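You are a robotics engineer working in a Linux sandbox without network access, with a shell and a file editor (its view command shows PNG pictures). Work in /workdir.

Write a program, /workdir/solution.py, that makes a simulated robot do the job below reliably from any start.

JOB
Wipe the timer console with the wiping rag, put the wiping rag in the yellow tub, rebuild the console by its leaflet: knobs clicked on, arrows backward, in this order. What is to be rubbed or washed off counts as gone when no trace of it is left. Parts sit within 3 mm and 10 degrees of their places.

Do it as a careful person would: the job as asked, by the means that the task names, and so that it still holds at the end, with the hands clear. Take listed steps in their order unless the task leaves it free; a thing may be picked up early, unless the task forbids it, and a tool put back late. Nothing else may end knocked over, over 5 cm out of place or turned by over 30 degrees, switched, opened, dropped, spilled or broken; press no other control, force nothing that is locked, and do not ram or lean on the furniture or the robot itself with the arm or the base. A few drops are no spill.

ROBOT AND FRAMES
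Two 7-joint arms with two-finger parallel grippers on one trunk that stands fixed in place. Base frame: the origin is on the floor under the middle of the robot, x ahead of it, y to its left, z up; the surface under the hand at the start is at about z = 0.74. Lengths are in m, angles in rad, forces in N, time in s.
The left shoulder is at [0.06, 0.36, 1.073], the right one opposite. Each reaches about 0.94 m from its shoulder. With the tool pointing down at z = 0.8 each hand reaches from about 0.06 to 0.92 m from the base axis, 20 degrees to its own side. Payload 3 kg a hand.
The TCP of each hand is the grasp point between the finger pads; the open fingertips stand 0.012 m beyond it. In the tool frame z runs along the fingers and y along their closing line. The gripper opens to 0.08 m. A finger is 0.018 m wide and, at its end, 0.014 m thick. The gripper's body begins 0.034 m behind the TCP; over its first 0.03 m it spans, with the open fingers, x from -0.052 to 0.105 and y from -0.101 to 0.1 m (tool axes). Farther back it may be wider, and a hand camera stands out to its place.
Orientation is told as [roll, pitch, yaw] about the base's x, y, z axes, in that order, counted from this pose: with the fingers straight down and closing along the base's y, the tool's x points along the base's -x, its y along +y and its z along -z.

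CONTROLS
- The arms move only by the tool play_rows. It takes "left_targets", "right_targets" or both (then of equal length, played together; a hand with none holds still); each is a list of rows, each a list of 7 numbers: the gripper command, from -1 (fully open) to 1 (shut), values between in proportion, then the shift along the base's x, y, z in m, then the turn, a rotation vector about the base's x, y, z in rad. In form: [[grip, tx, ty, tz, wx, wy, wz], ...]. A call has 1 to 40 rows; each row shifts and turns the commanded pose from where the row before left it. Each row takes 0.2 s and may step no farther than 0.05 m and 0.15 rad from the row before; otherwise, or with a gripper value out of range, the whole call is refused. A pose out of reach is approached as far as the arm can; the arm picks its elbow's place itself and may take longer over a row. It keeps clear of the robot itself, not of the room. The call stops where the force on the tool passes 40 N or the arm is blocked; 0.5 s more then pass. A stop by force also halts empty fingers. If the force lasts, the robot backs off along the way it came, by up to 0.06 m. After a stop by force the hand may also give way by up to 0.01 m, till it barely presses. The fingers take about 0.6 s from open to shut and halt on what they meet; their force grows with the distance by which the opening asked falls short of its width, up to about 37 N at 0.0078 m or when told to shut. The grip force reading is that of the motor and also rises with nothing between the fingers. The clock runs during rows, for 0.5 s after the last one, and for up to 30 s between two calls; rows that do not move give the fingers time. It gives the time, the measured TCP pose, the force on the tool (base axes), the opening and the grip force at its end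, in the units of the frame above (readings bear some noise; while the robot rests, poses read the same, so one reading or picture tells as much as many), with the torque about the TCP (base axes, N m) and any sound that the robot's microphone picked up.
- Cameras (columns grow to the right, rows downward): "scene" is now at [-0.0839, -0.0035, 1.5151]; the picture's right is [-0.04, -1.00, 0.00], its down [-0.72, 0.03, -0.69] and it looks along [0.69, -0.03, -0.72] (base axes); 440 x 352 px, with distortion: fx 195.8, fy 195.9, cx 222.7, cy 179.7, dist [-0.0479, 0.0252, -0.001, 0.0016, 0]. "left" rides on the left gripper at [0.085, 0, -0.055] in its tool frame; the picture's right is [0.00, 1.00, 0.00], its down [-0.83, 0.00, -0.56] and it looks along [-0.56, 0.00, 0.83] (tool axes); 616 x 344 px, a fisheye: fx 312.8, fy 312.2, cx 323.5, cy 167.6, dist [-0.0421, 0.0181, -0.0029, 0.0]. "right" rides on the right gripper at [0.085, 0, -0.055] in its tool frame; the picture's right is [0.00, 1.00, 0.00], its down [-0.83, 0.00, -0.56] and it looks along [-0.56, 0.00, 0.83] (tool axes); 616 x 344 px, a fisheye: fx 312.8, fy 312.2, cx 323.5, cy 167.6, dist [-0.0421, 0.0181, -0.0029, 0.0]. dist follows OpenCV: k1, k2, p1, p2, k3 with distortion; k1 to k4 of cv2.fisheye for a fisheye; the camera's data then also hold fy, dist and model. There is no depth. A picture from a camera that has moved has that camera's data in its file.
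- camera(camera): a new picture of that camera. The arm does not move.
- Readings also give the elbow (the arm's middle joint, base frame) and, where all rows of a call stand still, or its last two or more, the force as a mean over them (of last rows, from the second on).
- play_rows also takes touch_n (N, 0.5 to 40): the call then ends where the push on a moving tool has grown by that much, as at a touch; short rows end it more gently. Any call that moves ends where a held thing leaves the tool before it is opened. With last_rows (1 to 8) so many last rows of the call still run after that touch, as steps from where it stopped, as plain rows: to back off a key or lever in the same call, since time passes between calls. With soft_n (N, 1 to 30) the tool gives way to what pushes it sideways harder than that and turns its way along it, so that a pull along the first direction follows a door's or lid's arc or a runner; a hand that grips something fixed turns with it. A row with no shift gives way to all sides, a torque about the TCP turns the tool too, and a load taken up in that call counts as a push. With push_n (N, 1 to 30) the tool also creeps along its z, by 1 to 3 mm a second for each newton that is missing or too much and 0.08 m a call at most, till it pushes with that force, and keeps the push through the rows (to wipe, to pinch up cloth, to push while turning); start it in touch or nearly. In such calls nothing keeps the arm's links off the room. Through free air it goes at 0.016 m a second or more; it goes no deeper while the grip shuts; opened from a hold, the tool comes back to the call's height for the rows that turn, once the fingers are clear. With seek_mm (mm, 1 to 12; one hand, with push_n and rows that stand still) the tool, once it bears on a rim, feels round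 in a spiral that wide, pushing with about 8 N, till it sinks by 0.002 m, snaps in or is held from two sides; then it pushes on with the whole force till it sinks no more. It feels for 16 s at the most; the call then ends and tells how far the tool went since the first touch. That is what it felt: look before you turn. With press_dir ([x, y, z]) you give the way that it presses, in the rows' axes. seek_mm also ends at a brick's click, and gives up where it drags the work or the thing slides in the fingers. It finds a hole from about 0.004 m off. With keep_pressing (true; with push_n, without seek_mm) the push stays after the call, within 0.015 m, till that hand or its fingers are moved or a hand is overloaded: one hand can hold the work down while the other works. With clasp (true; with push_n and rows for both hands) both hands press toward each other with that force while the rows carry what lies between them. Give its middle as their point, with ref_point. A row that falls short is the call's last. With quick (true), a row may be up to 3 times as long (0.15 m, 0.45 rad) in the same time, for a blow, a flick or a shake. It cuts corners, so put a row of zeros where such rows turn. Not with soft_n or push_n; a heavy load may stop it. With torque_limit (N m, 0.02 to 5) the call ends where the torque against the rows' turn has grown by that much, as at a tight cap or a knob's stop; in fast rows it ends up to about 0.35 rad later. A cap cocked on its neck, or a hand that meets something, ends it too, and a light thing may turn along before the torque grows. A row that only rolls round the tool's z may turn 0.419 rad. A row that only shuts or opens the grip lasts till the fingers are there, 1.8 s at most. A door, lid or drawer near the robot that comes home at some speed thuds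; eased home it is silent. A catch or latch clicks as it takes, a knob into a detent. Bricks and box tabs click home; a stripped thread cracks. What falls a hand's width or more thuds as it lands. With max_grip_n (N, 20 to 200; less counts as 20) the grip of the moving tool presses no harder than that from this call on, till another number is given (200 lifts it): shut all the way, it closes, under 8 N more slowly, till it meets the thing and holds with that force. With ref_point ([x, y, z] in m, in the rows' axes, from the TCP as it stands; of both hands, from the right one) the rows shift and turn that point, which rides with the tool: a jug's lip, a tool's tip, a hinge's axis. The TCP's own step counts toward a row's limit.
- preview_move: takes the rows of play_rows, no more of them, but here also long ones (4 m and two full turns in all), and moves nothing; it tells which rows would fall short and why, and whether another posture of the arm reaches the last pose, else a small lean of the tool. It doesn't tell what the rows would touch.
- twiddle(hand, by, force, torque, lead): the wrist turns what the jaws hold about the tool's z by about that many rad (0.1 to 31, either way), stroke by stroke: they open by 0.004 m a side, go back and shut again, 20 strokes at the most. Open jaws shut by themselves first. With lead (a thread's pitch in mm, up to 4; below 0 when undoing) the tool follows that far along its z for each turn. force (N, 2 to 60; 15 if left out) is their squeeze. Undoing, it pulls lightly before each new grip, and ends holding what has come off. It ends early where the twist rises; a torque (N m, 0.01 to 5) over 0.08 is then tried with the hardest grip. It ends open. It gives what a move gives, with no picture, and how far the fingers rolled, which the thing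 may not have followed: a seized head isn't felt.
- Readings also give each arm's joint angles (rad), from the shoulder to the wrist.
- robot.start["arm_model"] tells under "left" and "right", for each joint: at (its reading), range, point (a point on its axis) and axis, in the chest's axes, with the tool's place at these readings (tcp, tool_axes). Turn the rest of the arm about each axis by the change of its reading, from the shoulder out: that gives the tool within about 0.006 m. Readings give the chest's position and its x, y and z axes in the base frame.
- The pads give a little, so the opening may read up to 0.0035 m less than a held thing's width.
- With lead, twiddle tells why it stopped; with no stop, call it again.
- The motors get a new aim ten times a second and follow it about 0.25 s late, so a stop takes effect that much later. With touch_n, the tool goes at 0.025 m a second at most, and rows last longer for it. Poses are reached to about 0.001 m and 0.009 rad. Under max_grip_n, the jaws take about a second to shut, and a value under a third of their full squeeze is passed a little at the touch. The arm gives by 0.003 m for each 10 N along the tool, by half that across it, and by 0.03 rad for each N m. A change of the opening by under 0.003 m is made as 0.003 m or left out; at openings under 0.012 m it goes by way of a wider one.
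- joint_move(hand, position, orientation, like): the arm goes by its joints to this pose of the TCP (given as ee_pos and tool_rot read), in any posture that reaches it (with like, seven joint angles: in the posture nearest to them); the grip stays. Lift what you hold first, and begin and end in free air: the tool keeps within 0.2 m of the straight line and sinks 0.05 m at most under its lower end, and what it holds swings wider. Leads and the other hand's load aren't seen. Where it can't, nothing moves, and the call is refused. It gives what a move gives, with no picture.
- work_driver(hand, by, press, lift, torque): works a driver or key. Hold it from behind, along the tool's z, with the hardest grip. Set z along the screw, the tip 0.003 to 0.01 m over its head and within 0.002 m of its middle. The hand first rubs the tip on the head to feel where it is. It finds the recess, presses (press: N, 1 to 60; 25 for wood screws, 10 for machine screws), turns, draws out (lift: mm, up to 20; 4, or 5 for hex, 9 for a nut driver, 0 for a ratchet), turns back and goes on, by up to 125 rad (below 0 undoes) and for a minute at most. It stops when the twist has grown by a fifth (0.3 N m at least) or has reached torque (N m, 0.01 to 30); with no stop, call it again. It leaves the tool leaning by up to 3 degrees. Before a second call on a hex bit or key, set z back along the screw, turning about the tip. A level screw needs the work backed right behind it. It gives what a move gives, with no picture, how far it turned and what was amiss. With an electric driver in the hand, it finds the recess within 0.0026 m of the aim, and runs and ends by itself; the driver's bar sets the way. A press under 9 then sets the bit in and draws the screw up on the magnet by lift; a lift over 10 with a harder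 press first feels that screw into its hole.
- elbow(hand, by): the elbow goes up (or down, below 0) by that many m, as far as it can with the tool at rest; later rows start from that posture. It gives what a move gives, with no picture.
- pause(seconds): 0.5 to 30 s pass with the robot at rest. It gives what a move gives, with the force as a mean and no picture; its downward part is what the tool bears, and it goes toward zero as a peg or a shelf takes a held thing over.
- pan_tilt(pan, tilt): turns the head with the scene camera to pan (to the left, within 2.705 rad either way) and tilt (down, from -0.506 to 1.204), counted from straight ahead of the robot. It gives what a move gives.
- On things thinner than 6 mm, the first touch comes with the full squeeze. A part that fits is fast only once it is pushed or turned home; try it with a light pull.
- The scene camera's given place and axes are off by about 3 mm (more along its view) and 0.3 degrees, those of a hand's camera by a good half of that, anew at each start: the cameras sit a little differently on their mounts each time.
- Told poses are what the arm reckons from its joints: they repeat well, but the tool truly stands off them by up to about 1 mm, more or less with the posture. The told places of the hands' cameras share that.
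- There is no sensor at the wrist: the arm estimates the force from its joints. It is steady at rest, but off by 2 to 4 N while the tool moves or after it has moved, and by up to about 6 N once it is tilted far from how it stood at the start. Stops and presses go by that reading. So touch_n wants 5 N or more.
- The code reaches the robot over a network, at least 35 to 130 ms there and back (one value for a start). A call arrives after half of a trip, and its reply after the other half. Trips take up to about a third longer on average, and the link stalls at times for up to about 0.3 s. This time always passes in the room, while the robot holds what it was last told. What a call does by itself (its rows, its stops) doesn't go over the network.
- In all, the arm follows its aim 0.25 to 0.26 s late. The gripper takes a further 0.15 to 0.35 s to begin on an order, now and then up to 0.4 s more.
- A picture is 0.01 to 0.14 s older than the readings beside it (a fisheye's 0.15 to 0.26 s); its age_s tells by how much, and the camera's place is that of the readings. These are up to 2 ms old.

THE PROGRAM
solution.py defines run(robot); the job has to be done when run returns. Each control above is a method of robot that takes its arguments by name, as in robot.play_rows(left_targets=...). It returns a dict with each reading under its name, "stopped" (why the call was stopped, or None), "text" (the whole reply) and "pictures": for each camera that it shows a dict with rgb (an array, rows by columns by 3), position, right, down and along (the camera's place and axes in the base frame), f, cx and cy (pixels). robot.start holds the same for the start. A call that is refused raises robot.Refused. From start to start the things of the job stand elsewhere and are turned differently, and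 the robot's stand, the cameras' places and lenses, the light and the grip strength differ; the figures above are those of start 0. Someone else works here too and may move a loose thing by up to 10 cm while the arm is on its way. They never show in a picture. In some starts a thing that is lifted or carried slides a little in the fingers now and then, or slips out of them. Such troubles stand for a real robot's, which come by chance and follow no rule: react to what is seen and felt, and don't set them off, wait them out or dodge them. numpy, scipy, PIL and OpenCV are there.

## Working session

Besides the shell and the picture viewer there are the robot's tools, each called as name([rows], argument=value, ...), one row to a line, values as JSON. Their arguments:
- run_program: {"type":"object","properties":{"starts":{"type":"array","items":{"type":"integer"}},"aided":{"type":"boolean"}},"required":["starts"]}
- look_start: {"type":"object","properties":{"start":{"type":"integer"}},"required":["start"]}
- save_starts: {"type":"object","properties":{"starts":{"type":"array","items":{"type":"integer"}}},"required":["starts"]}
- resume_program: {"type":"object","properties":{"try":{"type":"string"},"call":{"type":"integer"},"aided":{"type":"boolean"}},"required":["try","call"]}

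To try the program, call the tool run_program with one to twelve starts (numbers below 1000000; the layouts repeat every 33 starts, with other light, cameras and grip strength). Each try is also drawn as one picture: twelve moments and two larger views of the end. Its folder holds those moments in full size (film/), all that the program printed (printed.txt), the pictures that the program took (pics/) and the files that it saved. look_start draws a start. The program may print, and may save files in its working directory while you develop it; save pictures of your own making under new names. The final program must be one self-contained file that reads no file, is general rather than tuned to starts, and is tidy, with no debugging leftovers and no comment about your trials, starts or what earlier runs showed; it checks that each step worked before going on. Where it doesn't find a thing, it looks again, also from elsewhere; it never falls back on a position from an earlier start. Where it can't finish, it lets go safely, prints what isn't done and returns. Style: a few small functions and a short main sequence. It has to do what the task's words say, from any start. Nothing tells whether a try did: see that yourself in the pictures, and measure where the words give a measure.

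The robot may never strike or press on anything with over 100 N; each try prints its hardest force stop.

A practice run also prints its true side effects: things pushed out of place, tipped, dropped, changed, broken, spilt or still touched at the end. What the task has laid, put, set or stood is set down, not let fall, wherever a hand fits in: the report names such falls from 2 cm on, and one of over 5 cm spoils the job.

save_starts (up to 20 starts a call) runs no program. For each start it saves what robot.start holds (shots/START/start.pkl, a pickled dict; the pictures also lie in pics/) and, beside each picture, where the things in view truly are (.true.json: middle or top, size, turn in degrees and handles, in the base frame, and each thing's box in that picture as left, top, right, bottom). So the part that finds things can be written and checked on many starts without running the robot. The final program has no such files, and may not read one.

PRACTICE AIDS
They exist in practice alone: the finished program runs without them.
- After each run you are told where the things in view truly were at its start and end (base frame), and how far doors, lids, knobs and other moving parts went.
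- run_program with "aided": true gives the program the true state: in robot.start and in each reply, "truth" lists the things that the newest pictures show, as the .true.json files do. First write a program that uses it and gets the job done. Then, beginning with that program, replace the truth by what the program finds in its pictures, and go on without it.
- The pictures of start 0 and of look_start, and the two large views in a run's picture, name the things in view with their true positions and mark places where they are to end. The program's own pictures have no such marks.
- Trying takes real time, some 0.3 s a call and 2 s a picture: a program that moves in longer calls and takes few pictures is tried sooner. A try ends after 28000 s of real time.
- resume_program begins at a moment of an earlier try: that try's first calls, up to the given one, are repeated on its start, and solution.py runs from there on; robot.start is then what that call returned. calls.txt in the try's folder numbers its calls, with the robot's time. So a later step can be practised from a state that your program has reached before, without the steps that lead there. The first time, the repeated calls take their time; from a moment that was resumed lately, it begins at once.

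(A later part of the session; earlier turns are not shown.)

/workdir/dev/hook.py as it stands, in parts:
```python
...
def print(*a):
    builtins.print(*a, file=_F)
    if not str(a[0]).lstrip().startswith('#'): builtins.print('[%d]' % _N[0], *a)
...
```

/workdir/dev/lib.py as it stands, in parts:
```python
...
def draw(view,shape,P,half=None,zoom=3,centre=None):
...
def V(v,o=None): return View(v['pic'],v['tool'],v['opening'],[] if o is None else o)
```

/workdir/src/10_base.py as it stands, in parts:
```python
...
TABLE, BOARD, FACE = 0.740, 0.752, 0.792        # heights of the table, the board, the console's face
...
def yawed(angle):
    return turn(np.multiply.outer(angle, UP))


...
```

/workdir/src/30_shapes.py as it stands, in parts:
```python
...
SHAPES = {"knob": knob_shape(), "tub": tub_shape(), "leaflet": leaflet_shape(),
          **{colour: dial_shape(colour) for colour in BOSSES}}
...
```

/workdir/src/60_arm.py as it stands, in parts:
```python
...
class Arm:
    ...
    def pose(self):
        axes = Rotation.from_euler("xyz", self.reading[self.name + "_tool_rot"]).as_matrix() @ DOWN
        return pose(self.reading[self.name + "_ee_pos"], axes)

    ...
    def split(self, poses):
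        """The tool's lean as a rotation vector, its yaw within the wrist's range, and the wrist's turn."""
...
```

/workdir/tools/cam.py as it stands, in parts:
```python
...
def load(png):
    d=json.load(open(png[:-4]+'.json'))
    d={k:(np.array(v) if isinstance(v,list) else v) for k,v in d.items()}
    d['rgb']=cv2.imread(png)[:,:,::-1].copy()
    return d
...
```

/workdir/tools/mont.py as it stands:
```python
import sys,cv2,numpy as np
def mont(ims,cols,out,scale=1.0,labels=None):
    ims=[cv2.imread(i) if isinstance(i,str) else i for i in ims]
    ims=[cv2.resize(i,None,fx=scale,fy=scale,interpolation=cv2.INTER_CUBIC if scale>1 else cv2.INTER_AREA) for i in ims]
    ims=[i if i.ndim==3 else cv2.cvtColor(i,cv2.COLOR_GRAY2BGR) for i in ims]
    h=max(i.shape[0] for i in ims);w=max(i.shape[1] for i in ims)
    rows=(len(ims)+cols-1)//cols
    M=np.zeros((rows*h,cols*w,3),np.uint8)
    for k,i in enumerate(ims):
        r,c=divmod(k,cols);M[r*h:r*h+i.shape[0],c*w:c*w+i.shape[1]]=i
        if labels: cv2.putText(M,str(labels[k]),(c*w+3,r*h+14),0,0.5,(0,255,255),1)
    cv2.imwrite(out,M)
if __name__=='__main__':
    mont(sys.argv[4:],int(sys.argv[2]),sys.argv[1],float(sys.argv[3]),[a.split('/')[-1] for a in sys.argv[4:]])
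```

View /workdir/runs/037_start318/film.png

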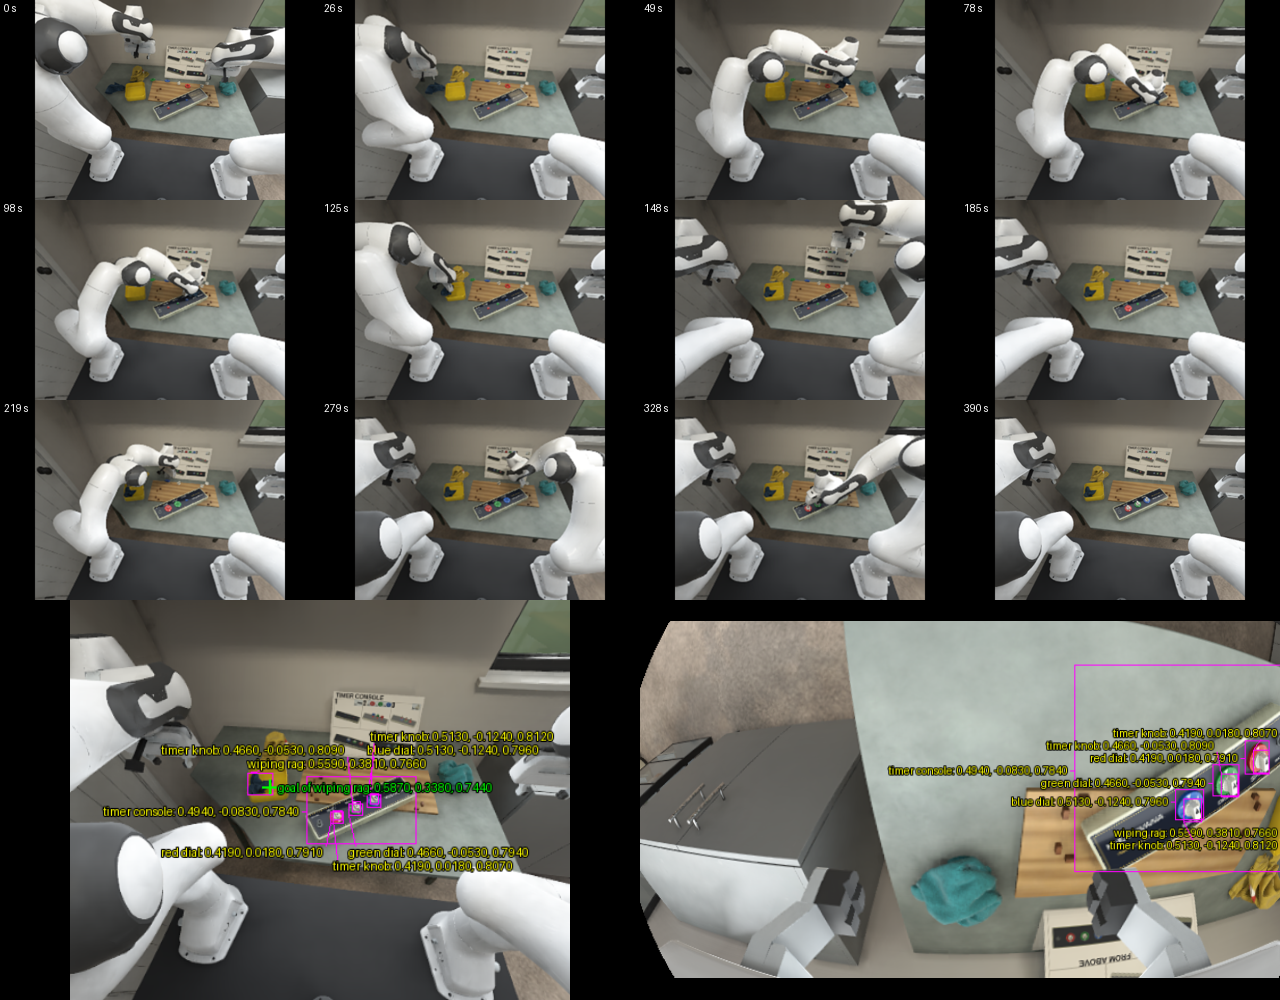

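```bash
cd /workdir; cat dev/lib.py; cat > dev/mk_tub.py <<'E'
import glob,re,pickle,numpy as np
C=[]
for d in sorted(glob.glob('/workdir/runs/0[23]*')):
    try: T=open(d+'/log.txt').read().splitlines()
    except FileNotFoundError: continue
    S=[l for l in T if 'sight_tub' in l]
    if not S: continue
    L=pickle.load(open(d+'/log.pkl','rb'))
    for l in S:
        n=int(l.split()[0][1:]); e=[e for e in L if e['n']==n][0]
        tubs=[t for q in L if q['n']<=n for t in q['truth'] if t['name']=='yellow tub']
        if not tubs: continue
        got=np.array([float(x) for x in l.split('] [')[1].split()])
        print(d[-12:],n,e['hand'],l.split()[2],'err',np.round((got-tubs[-1]['centre'][:2])*1000),'moved',np.round(np.subtract(tubs[-1]['centre'],tubs[0]['centre'])*1000)[:2])
        C.append(dict(run=d[-12:],v=e,tub=tubs[-1]))
pickle.dump(C,open('/workdir/dev/tub.pkl','wb'))
E
python3 dev/mk_tub.py | awk '{printf "%s\n",$0}' | column -c 200
```

```text
import sys,glob,pickle,time,types
sys.path.insert(0,'/workdir/tools')
from mont import mont
src=''.join(open(f).read() for f in sorted(glob.glob('/workdir/src/*.py')))
exec(compile(src,'solution','exec'),globals())
def dataset(pat='012_*'):
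    for d in sorted(glob.glob('/workdir/runs/'+pat)):
        D=pickle.load(open(d+'/views.pkl','rb')); D['name']=d.split('start')[-1]
        for v in D['views']: v['view']=View(v['pic'],v['tool'],v['opening'],[])
        yield D
def draw(view,shape,P,half=None,zoom=3,centre=None):
    im=cv2.resize(np.uint8(np.clip(view.image[:,:,::-1]*255,0,255)),None,fx=zoom,fy=zoom,interpolation=cv2.INTER_CUBIC)
    for sh,p in (zip(shape,P) if isinstance(shape,list) else [(shape,P)]):
        w=sh.visible(view,p[None])[0]; uv=view.project(place(p,sh.points))
        for q,k in zip(uv,w):
            if k>0.2*w.max()/2: cv2.circle(im,(int((q[0]+.5)*zoom),int((q[1]+.5)*zoom)),1,(255,0,255),-1)
    if half:
        c=((view.project(p[:3,3] if centre is None else centre)+.5)*zoom).astype(int); h=half*zoom
        im=np.pad(im,((h,h),(h,h),(0,0))); c=np.clip(c,0,[616*zoom,344*zoom]); im=im[c[1]:c[1]+2*h,c[0]:c[0]+2*h]
    return im[::-1,::-1].copy()
def yaw_of(P): return np.degrees(np.arctan2(P[1,0],P[0,0]))
def tilt_of(P): return np.degrees(angle(P[:3,2],UP))

_fit=fit; SCORES=[]
def fit(*a,**k):
    r=_fit(*a,**k); SCORES.append(round(float(r[1]),3)); return r
def tool_of(pic):
    A=np.stack([pic[k] for k in ('right','down','along')],1); M=np.array([[0,1,0],[-.829,0,-.559],[-.559,0,.829]]).T
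    R=Rotation.from_matrix(A@M.T).as_matrix(); return pose(np.array(pic['position'])-R@[.085,0,-.055],R)
def logs(pat):
    for d in sorted(glob.glob('/workdir/runs/'+pat)):
        try: L=pickle.load(open(d+'/log.pkl','rb'))
        except FileNotFoundError: continue
        for v in L: v['run']=d.split('/')[-1].replace('_start','.')
        yield L
def V(v,o=None): return View(v['pic'],v['tool'],v['opening'],[] if o is None else o)bash: column: command not found
```

```bash
cd /workdir; python3 dev/mk_tub.py | sed 's/_start/./; s/  */ /g' | paste - - ; cd dev; cat > b13.py <<'E'
from lib import *
C=pickle.load(open('tub.pkl','rb'))
ims=[]
sel=[c for c in C if any(k in c['run'] for k in ('318','031_start208','031_start229','031_start219','308','037_start300','037_start314','031_start248','031_start252'))]
for c in sel:
    w=V(c['v']); T=pose([*c['tub']['centre'][:2],TABLE+.055],yawed(np.radians(c['tub']['yaw'])))
    im=draw(w,SHAPES['tub'],T,zoom=1); ims.append(im)
mont(ims,3,'/workdir/v/p.png',0.8,[c['run'] for c in sel])
E
python3 b13.py
```

```text
023.104 38 left [0.087] err [-3. 0.] moved [0. 0.]	023.105 38 left [0.038] err [-2. -2.] moved [0. 0.]
023.106 37 left [0.054] err [0. 0.] moved [0. 0.]	023.107 40 left [0.054] err [ 0. -1.] moved [0. 0.]
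023.110 37 left [0.048] err [-2. 4.] moved [0. 0.]	023.111 37 left [0.083] err [-2. -1.] moved [0. 0.]
023.112 37 left [0.07] err [0. 1.] moved [0. 0.]	023.113 37 left [0.047] err [0. 1.] moved [0. 0.]
023.128 38 left [0.068] err [ 0. -2.] moved [0. 0.]	023.131 41 left [0.085] err [0. 1.] moved [0. 0.]
026.114 38 left [0.037] err [1. 0.] moved [0. 0.]	026.115 37 left [0.032] err [-4. -1.] moved [0. 0.]
026.117 38 left [0.061] err [-5. 0.] moved [0. 0.]	026.118 40 left [0.054] err [-3. -2.] moved [0. 0.]
026.119 37 left [0.071] err [ 1. -1.] moved [0. 0.]	026.121 38 left [0.096] err [-1. -1.] moved [0. 0.]
026.122 38 left [0.037] err [-5. 4.] moved [0. 0.]	026.123 41 left [0.083] err [ 0. -1.] moved [0. 0.]
026.125 40 left [0.052] err [-1. 1.] moved [0. 0.]	026.126 38 left [0.075] err [0. 2.] moved [0. 0.]
026.129 37 left [0.053] err [-4. 2.] moved [0. 0.]	026.130 93 right [0.131] err [0. 3.] moved [0. 0.]
029.165 38 left [0.067] err [-4. 2.] moved [0. 0.]	029.166 40 left [0.059] err [0. 2.] moved [0. 0.]
029.173 40 left [0.056] err [0. 0.] moved [0. 0.]	029.175 77 right [-0.018] err [-1. 2.] moved [0. 0.]
029.182 62 right [0.139] err [1. 1.] moved [0. 0.]	029.184 40 left [0.064] err [-2. -3.] moved [0. 0.]
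029.186 101 left [0.097] err [ 0. -1.] moved [0. 0.]	029.192 38 left [0.072] err [-1. -5.] moved [0. 0.]
029.194 37 left [0.069] err [ 0. -4.] moved [0. 0.]	029.196 38 left [0.061] err [0. 4.] moved [0. 0.]
031.199 59 left [0.051] err [0. 0.] moved [0. 0.]	031.208 80 right [0.009] err [0. 2.] moved [0. 0.]
031.215 78 right [0.152] err [-1. -2.] moved [0. 0.]	031.219 108 left [0.021] err [-2. 0.] moved [0. 0.]
031.223 104 right [0.08] err [ 0. -4.] moved [0. 0.]	031.225 59 left [0.062] err [0. 3.] moved [0. 0.]
031.226 62 left [0.075] err [-3. 2.] moved [0. 0.]	031.229 81 right [-0.007] err [0. 0.] moved [0. 0.]
031.248 81 right [0.08] err [0. 0.] moved [0. 0.]	031.252 150 left [0.064] err [-1. 1.] moved [0. 0.]
037.299 60 left [0.065] err [-1. 0.] moved [0. 0.]	037.300 62 left [0.079] err [-4. 1.] moved [0. 0.]
037.301 59 left [0.059] err [-3. 2.] moved [0. 0.]	037.302 59 left [0.061] err [-2. 0.] moved [0. 0.]
037.303 60 left [0.063] err [-3. 2.] moved [0. 0.]	037.304 59 left [0.053] err [-4. 1.] moved [0. 0.]
037.306 59 left [0.075] err [-3. -1.] moved [0. 0.]	037.308 60 left [0.029] err [-6. -6.] moved [0. 0.]
037.309 66 left [0.054] err [27. -2.] moved [0. 0.]	037.310 60 left [0.052] err [-2. 3.] moved [0. 0.]
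037.314 102 right [0.103] err [-2. 3.] moved [0. 0.]	037.318 69 left [0.063] err [-18. 62.] moved [0. 0.]
```

View /workdir/v/p.png

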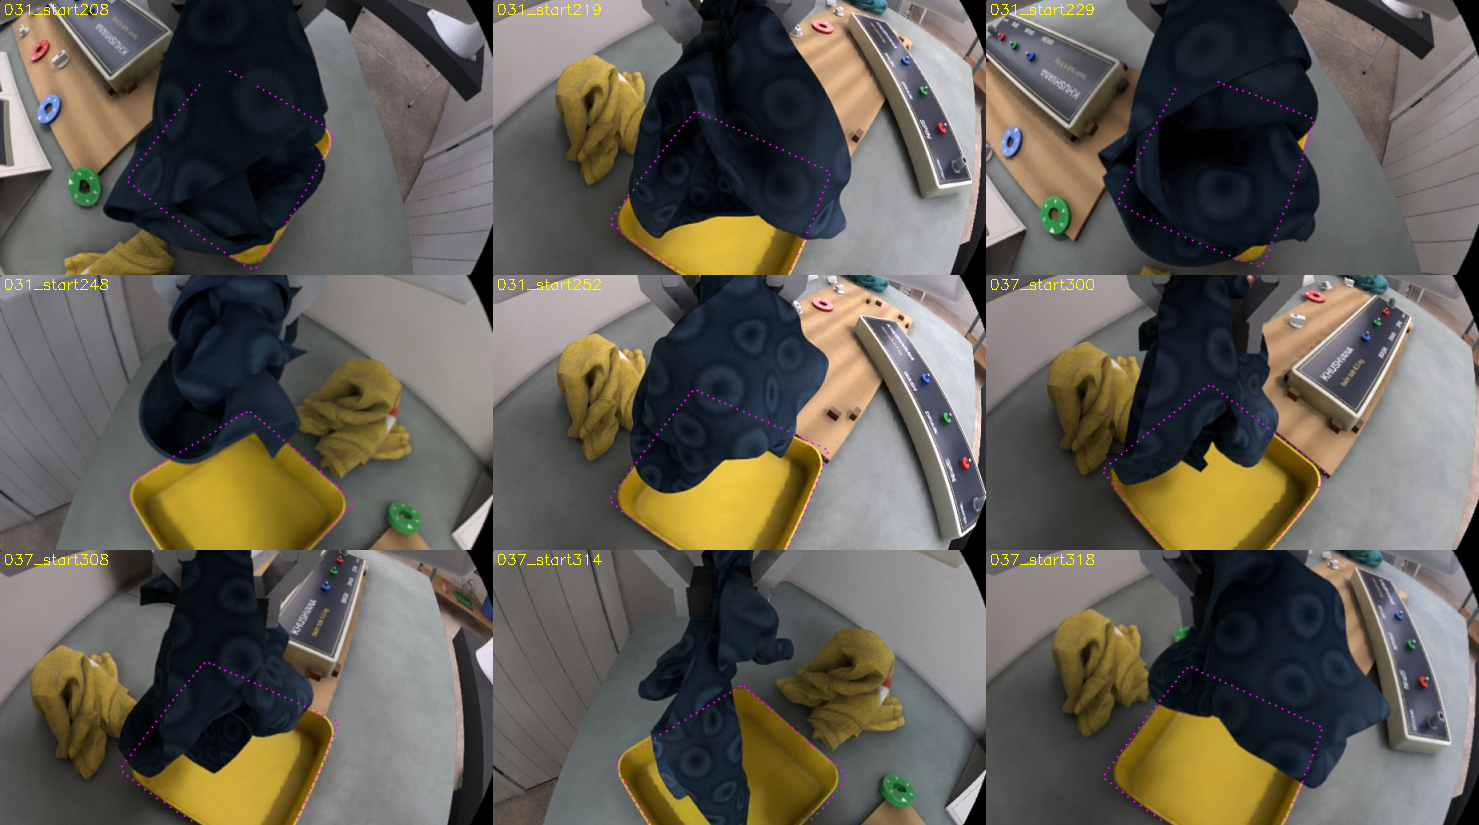

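```bash
cd /workdir; ls; wc -l src/*.py; grep -n "def sight_tub" -A60 src/50_scene.py
```

```text
build.sh
dev
pics
runs
shots
solution.py
src
start0
tools
v
   95 src/10_base.py
   84 src/20_view.py
  178 src/30_shapes.py
   82 src/40_heights.py
  284 src/50_scene.py
  179 src/60_arm.py
   68 src/70_bench.py
  184 src/80_wipe.py
  210 src/85_parts.py
   45 src/90_run.py
 1409 total
223:    def sight_tub(self, view):
224-        """Follow the tub, should it have been moved."""
225-        def moved(trials):
226-            return 0.015 * (np.linalg.norm((trials - self.tub)[..., :3, 3], axis=-1) > 0.012)
227-
228-        seeds = pose(at_height(lattice(*[np.linspace(-0.1, 0.1, 15)] * 2), 0)) @ self.tub
229-        stages = ((7, 30, 4), (4, 6, 5), (2.5, 1, 10))
230-        found, score = fit(SHAPES["tub"], view, seeds, (0.006, 0.006, 0), (0, 0, 0.06), stages, moved)
231-        self.tub = found if score > 0.025 else self.tub
232-
233-    def sight_console(self, view):
234-        """Take the console's place anew from a close view. Its known height gives the camera's offset."""
235-        shape, slack = console_shape(self.dials), 0.0015 if view.offsets else 0.006
236-        seeds = self.console @ pose(at_height(lattice(*[(-0.008, 0, 0.008)] * 2), 0))
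237-        found, score = fit(shape, view, seeds, 0.003, (0, 0, 0.015), ((10, 4, 4), (5, 2, 4), (2, 1, 6), (1.2, 1, 10)),
238-                           lambda trials: 6 * np.maximum(abs(trials - self.console)[..., 2, 3] - slack, 0))
239-        if score < 0.03:
240-            raise Failed("the console is not where it was")
241-        along = (self.console - found)[2, 3] / view.axes[2, 2]
242-        view.offsets.append(view.offset + along)
243-        view.eye += along * view.axes[:, 2]
244-        self.console = pose(along * view.axes[:, 2]) @ found
245-
246-
247-def settled(part, shape, heights, eye):
248-    """The part moved along the line of sight till it rests on what is under it, and set level if it nearly is."""
249-    if angle(part[:3, 2], UP) < 0.15:
250-        part = levelled(part)
251-    body, sight = place(part, shape.body), part[:3, 3] - eye
252-    gap = min(heights.at(body) - body[:, 2].min(), key=abs)
253-    return pose(part[:3, 3] + (abs(gap) < 0.007) * gap * sight / sight[2], part[:3, :3])
254-
255-
256-def in_hand(kind, view, held):
257-    """The pose of the held part in the tool's frame. It is as given, unless it has slid in the fingers."""
258-    expected, is_dial = view.tool @ held, kind != "knob"
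259-
260-    def unlikely(trials):
261-        turned = np.arccos(np.minimum(abs((np.linalg.inv(expected) @ trials)[..., [0, 2], [0, 2]]), 1)).sum(-1)
262-        shift = (trials - expected)[..., :3, 3] @ view.tool[:3, [0, 2]]
263-        beyond = np.linalg.norm(shift - np.clip(shift, (-0.004, -0.002), (0.004, 0.008)), axis=-1)
264-        return 0.03 * turned + (0.5 if is_dial else 2) * np.minimum(np.linalg.norm(shift, axis=-1), 0.004) + 5 * beyond
265-
266-    tilts = (-0.16, 0, 0.16)
267-    slips = lattice((-0.004, 0, 0.004), [0], (-0.003, 0, 0.003, 0.006), tilts if is_dial else [0], tilts, [0])
268-    spins = yawed(np.array((-0.12, 0, 0.12) if is_dial else (0, np.pi)))
269-    seeds = view.tool @ pose(held[:3, 3] + slips[:, :3], turn(slips[:, 3:]) @ held[:3, :3] @ spins[:, None])
270-    stages = ((7, 16, 4), (4, 6, 5), (2.5, 3, 6), (2, 1, 12))
271-    shape, twist = SHAPES[kind] if is_dial else HELD_KNOB, (0.04 * is_dial, 0.04, 0.04 * is_dial)
272-    found, score = max((fit(shape, view, starts, 0.002, twist, stages[first:], unlikely, view.tool[:3, :3])
273-                        for starts, first in ((seeds, 0), (expected, 1))), key=lambda result: result[1])
274-    return np.linalg.inv(view.tool) @ found if score > -0.02 else held
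275-
276-
277-def find_dust(view, console):
278-    """Which patches of the console's open end look warmer than its clean, bluish face."""
279-    first, last, half = OPEN_END
280-    patches = lattice(np.linspace(first + 0.009, last - 0.009, 7), np.linspace(0.009 - half, half - 0.009, 5))
281-    points = place(console, at_height(patches[:, None] + lattice(*[np.linspace(-0.0065, 0.0065, 11)] * 2), 0))
282-    red, _, blue = np.moveaxis(sample(blur(view.image, 1.2), view.project(points)), -1, 0)
283-    warmth = np.percentile((red - blue) / (red + blue + 0.05), 15, axis=1)
```

```bash
cd /workdir; cat dev/b13.py; cat dev/mk_tub.py; cat dev/lib.py
```

```text
from lib import *
C=pickle.load(open('tub.pkl','rb'))
ims=[]
sel=[c for c in C if any(k in c['run'] for k in ('318','031_start208','031_start229','031_start219','308','037_start300','037_start314','031_start248','031_start252'))]
for c in sel:
    w=V(c['v']); T=pose([*c['tub']['centre'][:2],TABLE+.055],yawed(np.radians(c['tub']['yaw'])))
    im=draw(w,SHAPES['tub'],T,zoom=1); ims.append(im)
mont(ims,3,'/workdir/v/p.png',0.8,[c['run'] for c in sel])
import glob,re,pickle,numpy as np
C=[]
for d in sorted(glob.glob('/workdir/runs/0[23]*')):
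    try: T=open(d+'/log.txt').read().splitlines()
    except FileNotFoundError: continue
    S=[l for l in T if 'sight_tub' in l]
    if not S: continue
    L=pickle.load(open(d+'/log.pkl','rb'))
    for l in S:
        n=int(l.split()[0][1:]); e=[e for e in L if e['n']==n][0]
        tubs=[t for q in L if q['n']<=n for t in q['truth'] if t['name']=='yellow tub']
        if not tubs: continue
        got=np.array([float(x) for x in l.split('] [')[1].split()])
        print(d[-12:],n,e['hand'],l.split()[2],'err',np.round((got-tubs[-1]['centre'][:2])*1000),'moved',np.round(np.subtract(tubs[-1]['centre'],tubs[0]['centre'])*1000)[:2])
        C.append(dict(run=d[-12:],v=e,tub=tubs[-1]))
pickle.dump(C,open('/workdir/dev/tub.pkl','wb'))
import sys,glob,pickle,time,types
sys.path.insert(0,'/workdir/tools')
from mont import mont
src=''.join(open(f).read() for f in sorted(glob.glob('/workdir/src/*.py')))
exec(compile(src,'solution','exec'),globals())
def dataset(pat='012_*'):
    for d in sorted(glob.glob('/workdir/runs/'+pat)):
        D=pickle.load(open(d+'/views.pkl','rb')); D['name']=d.split('start')[-1]
        for v in D['views']: v['view']=View(v['pic'],v['tool'],v['opening'],[])
        yield D
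def draw(view,shape,P,half=None,zoom=3,centre=None):
    im=cv2.resize(np.uint8(np.clip(view.image[:,:,::-1]*255,0,255)),None,fx=zoom,fy=zoom,interpolation=cv2.INTER_CUBIC)
    for sh,p in (zip(shape,P) if isinstance(shape,list) else [(shape,P)]):
        w=sh.visible(view,p[None])[0]; uv=view.project(place(p,sh.points))
        for q,k in zip(uv,w):
            if k>0.2*w.max()/2: cv2.circle(im,(int((q[0]+.5)*zoom),int((q[1]+.5)*zoom)),1,(255,0,255),-1)
    if half:
        c=((view.project(p[:3,3] if centre is None else centre)+.5)*zoom).astype(int); h=half*zoom
        im=np.pad(im,((h,h),(h,h),(0,0))); c=np.clip(c,0,[616*zoom,344*zoom]); im=im[c[1]:c[1]+2*h,c[0]:c[0]+2*h]
    return im[::-1,::-1].copy()
def yaw_of(P): return np.degrees(np.arctan2(P[1,0],P[0,0]))
def tilt_of(P): return np.degrees(angle(P[:3,2],UP))

_fit=fit; SCORES=[]
def fit(*a,**k):
    r=_fit(*a,**k); SCORES.append(round(float(r[1]),3)); return r
def tool_of(pic):
    A=np.stack([pic[k] for k in ('right','down','along')],1); M=np.array([[0,1,0],[-.829,0,-.559],[-.559,0,.829]]).T
    R=Rotation.from_matrix(A@M.T).as_matrix(); return pose(np.array(pic['position'])-R@[.085,0,-.055],R)
def logs(pat):
    for d in sorted(glob.glob('/workdir/runs/'+pat)):
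        try: L=pickle.load(open(d+'/log.pkl','rb'))
        except FileNotFoundError: continue
        for v in L: v['run']=d.split('/')[-1].replace('_start','.')
        yield L
def V(v,o=None): return View(v['pic'],v['tool'],v['opening'],[] if o is None else o)
```

```bash
cd /workdir; cat src/10_base.py src/20_view.py src/30_shapes.py
```

```text
"""Wipe the timer console, put the rag in the tub, then fit the three dials and the three knobs.

Poses are 4 x 4 matrices in the base frame. The frame of a part or of the console has z up
and y toward its back, which is where the arrows have to point.
"""
import contextlib
import itertools

import cv2
import numpy as np
from scipy.spatial.transform import Rotation

TABLE, BOARD, FACE = 0.740, 0.752, 0.792        # heights of the table, the board, the console's face
BOSSES = {"red": (0.125, 0.006), "green": (0.040, 0.006), "blue": (-0.045, 0.006)}
NAMES = {"rag": "rag", "knob": "knob", **{colour: colour + " dial" for colour in BOSSES}}
NOZZLE = (0.198, 0.006)
OPEN_END = (-0.214, -0.088, 0.045)              # the console's flat, dusty end: x from, x to, half width
LEAFLET_SLOPE = np.radians(54)
SHOULDER = np.array([0.06, 0.36, 1.073])        # the left one
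DOWN = np.diag([-1.0, 1.0, -1.0])               # the tool's axes with the fingers straight down
UP = np.array([0.0, 0.0, 1.0])
RANDOM = np.random.default_rng(0)


class Failed(Exception):
    """A step that cannot be finished."""


# ---------------------------------------------------------------- geometry

def pose(position, axes=np.eye(3)):
    """Poses from positions and axes, of any leading shape."""
    position = np.asarray(position, float)
    out = np.zeros(np.broadcast_shapes(position.shape[:-1], axes.shape[:-2]) + (4, 4))
    out[..., :3, :3], out[..., :3, 3], out[..., 3, 3] = axes, position, 1
    return out


def turn(vector):
    vector = np.asarray(vector, float)
    return Rotation.from_rotvec(vector.reshape(-1, 3)).as_matrix().reshape(vector.shape + (3,))


def yawed(angle):
    return turn(np.multiply.outer(angle, UP))


def spun(angle):
    return pose([0, 0, 0], yawed(angle))


def raised(poses, by):
    return pose(poses[..., :3, 3] + np.multiply.outer(by, UP), poses[..., :3, :3])


def place(poses, points):
    """Points given in the frames of poses, in the frame that the poses are given in."""
    return np.asarray(points) @ np.swapaxes(poses[..., :3, :3], -1, -2) + poses[..., None, :3, 3]


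def angle(a, b):
    return np.arccos(np.clip(np.sum(a * b, -1), -1, 1))


def between(a, b):
    """The least rotations that take the directions a to b."""
    return turn(np.cross(a, b) / np.sinc(angle(a, b) / np.pi)[..., None])


def levelled(frame):
    return pose(frame[:3, 3], between(frame[:3, 2], UP) @ frame[:3, :3])


def wrap(a):
    return (a + np.pi) % (2 * np.pi) - np.pi


def lattice(*axes):
    return np.array(list(itertools.product(*axes)))


def circle(radius, count=48):
    a = np.linspace(0, 2 * np.pi, count, endpoint=False)
    return radius * np.stack([np.cos(a), np.sin(a)], 1)


def rectangle(x, y):
    return np.array([[x, -y], [x, y], [-x, y], [-x, -y]])


def at_height(points, z):
    points = np.asarray(points, float)
    return np.concatenate([points, np.broadcast_to(z, points.shape[:-1])[..., None]], -1)


# ---------------------------------------------------------------- pictures

TINTS = {"red": (-25, 13, 0.38, 1), "wood": (22, 37, 0.3, 0.62), "yellow": (38, 62, 0.45, 1),
         "green": (105, 160, 0.28, 1), "teal": (170, 200, 0.35, 1), "rag": (203, 220, 0.33, 0.64),
         "blue": (214, 234, 0.53, 1), "grey": (-30, 330, 0, 0.13)}      # hue from, to; saturation from, to


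def blur(image, sigma):
    return cv2.GaussianBlur(image, (0, 0), sigma)


def sample(image, pixels):
    """The image's values at pixels (column, row) of any leading shape."""
    flat = np.asarray(pixels, np.float32).reshape(-1, 2)
    padded = np.zeros((len(flat) // 1024 + 1, 1024, 2), np.float32)
    padded.reshape(-1, 2)[:len(flat)] = flat
    values = cv2.remap(image, padded, None, cv2.INTER_LINEAR, borderMode=cv2.BORDER_REPLICATE)
    return values.reshape(-1, *image.shape[2:])[:len(flat)].reshape(pixels.shape[:-1] + image.shape[2:])


def balanced(rgb):
    """The picture with its colour cast taken out, judged by its bright, nearly grey pixels."""
    image = rgb.astype(np.float32) / 255
    for tolerance in (0.3, 0.15):
        top, bottom = image.max(2), image.min(2)
        grey = (bottom > (1 - tolerance) * top) & (top > 0.2) & (rgb.max(2) < 250)
        if grey.any():
            cast = np.median(image[grey] / image[grey].mean(1, keepdims=True), 0)
            image = image / cast
    return image


class View:
    """A picture of a hand's fisheye camera, with the tool's pose and opening at that moment.

    offsets is the camera's growing list of measurements of how far along its view it sits off its given place.
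    """

    def __init__(self, picture, tool, opening, offsets):
        self.axes = Rotation.from_matrix(np.stack([picture[k] for k in ("right", "down", "along")], 1)).as_matrix()
        self.tool, self.offsets, self.offset = tool, offsets, np.median(offsets or [0])
        self.eye = picture["position"] + self.offset * self.axes[:, 2]
        self.focal = np.float32([picture["f"], picture["fy"]])
        self.centre = np.float32([picture["cx"], picture["cy"]])
        self.lens = np.float32(picture["dist"])
        self.image = balanced(picture["rgb"])
        r, g, b = np.moveaxis(self.image, 2, 0)
        top, bottom = self.image.max(2), self.image.min(2)
        level = blur(top, 5 / max(self.eye[2] - BOARD, 0.14)) + 0.05
        self.layers = {"red": (r - g) / level, "green": (g - r) / level, "blue": (b - r) / level,
                       "yellow": (2 * g - r - b) / level, "light": (r + g) / 2 / level,
                       "white": (1.5 * bottom - 0.5 * top) / level}
        self.layers["ivory"] = self.layers["white"] + 5 * np.clip(blur(r - g, 1.5) / level, -0.06, 0.06)
        hue, saturation, _ = np.moveaxis(cv2.cvtColor(blur(self.image, 0.7), cv2.COLOR_RGB2HSV), 2, 0)
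        self.tints = {name: np.float32(((hue - low) % 360 <= high - low) & (pale <= saturation) & (saturation <= deep)
                                       & (top > 0.07)) for name, (low, high, pale, deep) in TINTS.items()}
        self.free = np.pad(np.ones(np.subtract(top.shape, 6), np.float32), 3)
        for side in (-1, 1):
            joints = [(0.013, 0, 0.015), (-0.008, 0, 0.018), (-0.03, 0.012, 0.03), (-0.045, 0.012, 0.06)]
            for ends in zip(joints, joints[1:]):
                box = [(x, side * (opening / 2 + y), z) for z, *ys in ends for y in ys for x in (-0.011, 0.011)]
                self.hide(place(tool, box))

    def hide(self, points):
        """Leave out the part of the picture that these points span."""
        cv2.fillConvexPoly(self.free, cv2.convexHull(np.int32(self.project(points))), 0)

    def pixels(self, local):
        x, y, z = np.moveaxis(np.asarray(local, np.float32), -1, 0)
        radius = np.sqrt(x * x + y * y) + np.float32(1e-9)
        theta = np.arctan2(radius, z)
        square, k = theta * theta, self.lens
        scale = theta / radius * (1 + square * (k[0] + square * (k[1] + square * (k[2] + square * k[3]))))
        return np.stack([x * scale * self.focal[0] + self.centre[0], y * scale * self.focal[1] + self.centre[1]], -1)

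    def project(self, points):
        return self.pixels((points - self.eye) @ self.axes)

    def shows(self, points):
        """1 for points that are within the picture and not hidden."""
        ahead = (points - self.eye) @ self.axes[:, 2] > 0.4 * np.linalg.norm(points - self.eye, axis=-1)
        return ahead * sample(self.free, self.project(points))


# ---------------------------------------------------------------- shapes, and fitting them to pictures

def outline(corners, frame, layer, step=0.0025, weight=1.0):
    """Samples along a flat outline, rows of point, inward direction, normal and weight.

    The inner side of an anticlockwise outline is the one that is stronger in the layer.
    """
    corners = np.asarray(corners, float)
    sides = np.roll(corners, -1, 0) - corners
    ends = np.cumsum(np.linalg.norm(sides, axis=1))
    count = round(ends[-1] / step)
    along = (np.arange(count) + 0.5) * ends[-1] / count
    side = np.searchsorted(ends, along)
    tangent = sides[side] / np.linalg.norm(sides[side], axis=1, keepdims=True)
    points = corners[side] + sides[side] - tangent * (ends[side] - along)[:, None]
    inward = at_height(tangent[:, ::-1] * [-1, 1], 0) @ frame[:3, :3].T
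    return layer, np.c_[place(frame, at_height(points, 0)), inward, np.tile([*frame[:3, 2], weight], (count, 1))]


def wall(radius, low, high, layer, count):
    """Samples along both edges of a cylinder's wall."""
    out = at_height(circle(1, count), 0)
    return layer, np.concatenate([np.c_[radius * out + z * UP, np.tile(way * UP, (count, 1)), out, np.ones(count)]
                                  for z, way in ((low, 1), (high, -1))])


def level(z, flipped=False):
    return pose([0, 0, z], DOWN if flipped else np.eye(3))


ROUNDED = 0.982     # the parts' rounded edges make them look this much smaller


class Shape:
    """A thing's edges.

    least is the score from which it counts as seen, solid tells which points are inside it, body holds
    points on its hull, and reverse is what an edge counts for where the picture steps the other way.
    """

    def __init__(self, outlines, least, solid=None, body=np.zeros((0, 3)), reverse=0.0):
        self.layers = np.concatenate([[layer] * len(rows) for layer, rows in outlines])
        rows = np.concatenate([rows for _, rows in outlines])
        self.points, self.inward, self.normals, self.weights = rows[:, :3], rows[:, 3:6], rows[:, 6:9], rows[:, 9]
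        self.least, self.solid, self.reverse = least, solid, reverse
        self.body, self.base = body, body * [0.7, 0.7, 1]

    def visible(self, view, poses):
        sight = np.einsum("kji,kj->ki", poses[:, :3, :3], view.eye - poses[:, :3, 3])[:, None] - self.points
        sight /= np.linalg.norm(sight, axis=-1, keepdims=True)
        weight = self.weights * np.clip(np.sum(sight * self.normals, -1) / 0.3, 0, 1)
        if self.solid:
            start = self.points + 0.0006 * self.inward + 0.0005 * self.normals
            for distance in (0.001, 0.003, 0.006, 0.009, 0.013, 0.018):
                weight *= ~self.solid(*np.moveaxis(start + distance * sight, -1, 0))
        return weight / self.weights.sum() * view.shows(place(poses, self.points))

    def match(self, view, poses, trials, spread):
        """How well the picture steps across the edges, for the trials that belong to each of the poses."""
        weight = self.visible(view, poses)
        reach = spread / view.focal[0] * np.linalg.norm(place(poses[0], self.points) - view.eye, axis=1, keepdims=True)
        local = (np.linalg.inv(pose(view.eye, view.axes)) @ trials).astype(np.float32)
        total, edge = 0, self.points * (ROUNDED if self.solid else 1)
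        for layer in set(self.layers):
            use = (self.layers == layer) & weight.any(0)
            image = blur(view.layers[layer], 0.5 * spread)
            inner, outer = (sample(image, view.pixels(place(local, np.float32(edge + way * reach * self.inward)[use])))
                            for way in (1, -1))
            step = np.maximum(inner - outer, self.reverse * (outer - inner))
            total = total + np.einsum("ktn,kn->kt", step / (step + 0.2) - 0.12, weight[:, use])
        return total


def fit(shape, view, poses, shift, twist, stages, penalty=None, axes=np.eye(3)):
    """The best of the poses after a local search, and its score.

    shift and twist are the search's first spreads along and about the axes. Each stage
    gives the pixels across which an edge is compared, the poses kept and the rounds of search.
    """
    def rate(trials):
        return shape.match(view, poses, trials, spread) - (penalty(trials) if penalty else 0)

    def moved(start, steps):
        return pose(start[..., :3, 3] + steps[..., :3], turn(steps[..., 3:]) @ start[..., :3, :3])

    poses, spread = np.reshape(poses, (-1, 4, 4)), stages[0][0]
    first = np.kron(np.eye(2), axes) * np.r_[np.broadcast_to(shift, 3), np.broadcast_to(twist, 3)]
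    first = first @ first.T + 1e-14 * np.eye(6)
    nudges = np.r_[np.zeros((1, 3)), at_height(circle(1.2, 6), 0)] * np.sqrt(first.diagonal()[:3])
    trials = pose(poses[:, None, :3, 3] + nudges, poses[:, None, :3, :3])
    poses, cover = trials[np.arange(len(poses)), rate(trials).argmax(1)], np.tile(first, (len(poses), 1, 1))
    for spread, keep, rounds in stages:
        best = np.argsort(-rate(poses[:, None])[:, 0])[:keep]
        poses, cover = poses[best], cover[best] + 0.01 * first
        for _ in range(rounds):
            steps = RANDOM.normal(size=(len(poses), 100, 6)) @ np.swapaxes(np.linalg.cholesky(cover), 1, 2)
            steps *= np.linspace(0.3, 1.2, 100)[:, None]
            elite = np.take_along_axis(steps, np.argsort(-rate(moved(poses[:, None], steps)))[:, :10, None], 1)
            cover = 0.5 * cover + np.swapaxes(elite, 1, 2) @ elite / 10
            poses = moved(poses, elite.mean(1))
    scores = rate(poses[:, None])[:, 0]
    return poses[scores.argmax()], scores.max()


def d_shape(radius, flat):
    return np.minimum(circle(radius), [1, flat])


def dial_shape(colour):
    """A ring of 54 by 9 mm round its middle, with a flat in the hole and a white mark, both at the back."""
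    faces = [outline(edge, level(z, z < 0), colour, 0.004) for z in (0.0045, -0.0045)
             for edge in (circle(0.027), d_shape(0.0105, 0.007)[::-1])]
    mark = outline([(0, 0.0175), (-0.0047, 0.025), (0.0047, 0.025)], level(0.0045), colour, 0.002, 2)
    return Shape([*faces, mark, wall(0.027, -0.0045, 0.0045, colour, 36)], 0.08,
                 lambda x, y, z: (abs(z) < 0.0045) & (abs(np.hypot(x, y) - 0.019) < 0.008),
                 np.concatenate([at_height(circle(0.027, 16), z) for z in (-0.0045, 0.0045)]))


def knob_shape(reverse=0.0):
    """A disc of 32 mm with a hole below and a fin of 12 by 30 mm above, which bears the arrow."""
    half, long, foot, top = 0.0056, 0.0148, -0.0055, 0.011
    edges = [outline(circle(0.016), level(foot), "ivory"), outline(circle(0.016), level(-top, True), "ivory"),
             outline(circle(0.0033)[::-1], level(-top, True), "ivory", 0.002), wall(0.016, -top, foot, "ivory", 32),
             outline(rectangle(half, long), level(top), "ivory"),
             outline([(0.004, 0.0003), (-0.004, 0.0003), (0, 0.0134)], level(top), "ivory", 0.002, 1.5)]
    for quarter, (out, wide) in enumerate([(long, half), (half, long)] * 2):
        frame = spun(quarter * np.pi / 2) @ pose([0, -out, (foot + top) / 2], turn([np.pi / 2, 0, 0]))
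        edges.append(outline(rectangle(wide, (top - foot) / 2), frame, "ivory", 0.003))

    def solid(x, y, z):
        return (abs(z) < top) & np.where(z < foot, np.hypot(x, y) < 0.016, (abs(x) < half) & (abs(y) < long))

    body = [at_height(circle(0.016, 12), z) for z in (-top, foot)] + [at_height(rectangle(half, long), top)]
    return Shape(edges, 0.045, solid, np.concatenate(body), reverse)


def console_shape(dials=()):
    """The console's face, with its light rim, its gold line and the bosses, or the dials that are on them."""
    edges = [outline(rectangle(0.224, 0.054)[::-1], level(0), "light", 0.008),
             outline(rectangle(0.21975, 0.04975), level(0), "light", 0.008),
             outline(rectangle(0.21825, 0.04825)[::-1], level(0), "light", 0.008)]
    for colour, spot in BOSSES.items():
        rim = spot + (circle(0.027) if colour in dials else d_shape(0.01, 0.0065))
        top, foot = (outline(rim, level(z), colour, 0.003 if colour in dials else 0.0015, 2) for z in (0.009, 0))
        foot[1][:, 6:9] = -foot[1][:, 3:6]          # a foot is seen only from outside
        edges += [top, foot]
    return Shape(edges, 0.1)


def tub_shape():
    """The tub's silhouette: its rim where a wall is seen from inside, else that wall's foot."""
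    edges = [outline(rectangle(0.084, 0.089), level(z), "yellow", 0.008) for z in (0, -0.055)]
    for (_, rows), way in zip(edges, (1, -1)):
        rows[:, 6:9] = way * 4 * rows[:, 3:6]
    return Shape(edges, 0.12)


def leaflet_shape():
    """The leaflet's sheet, which leans back from the middle of its foot."""
    leaning = pose([0, 0, 0], turn([LEAFLET_SLOPE, 0, 0]))
    return Shape([outline(rectangle(0.21, 0.16) + [0, 0.16], leaning, "white", 0.008)], 0.03)


def attitudes(tilts, spins, headings):
    angles = lattice(np.arange(0, 360, 360 / headings), tilts, spins)
    return Rotation.from_euler("ZYZ", angles, degrees=True).as_matrix()


STANDING = np.concatenate([attitudes([0], [0], 36), attitudes([18, 34], range(0, 360, 15), 10)])
LYING = np.concatenate([attitudes([92], [90, 270], 36), attitudes([122], [0, 180], 36), attitudes([180], [0], 36),
                        attitudes([70, 105, 155], range(0, 360, 45), 12)])
# Which way is up for a knob at rest, in its own frame.
RESTING = np.array([UP, -UP, (0, 1, -0.02), (0, -1, -0.02), (0.848, 0, -0.53), (-0.848, 0, -0.53)])
SHAPES = {"knob": knob_shape(), "tub": tub_shape(), "leaflet": leaflet_shape(),
          **{colour: dial_shape(colour) for colour in BOSSES}}
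HELD_KNOB = knob_shape(reverse=0.3)     # shaded by the hand, it can be darker than what lies behind it
```

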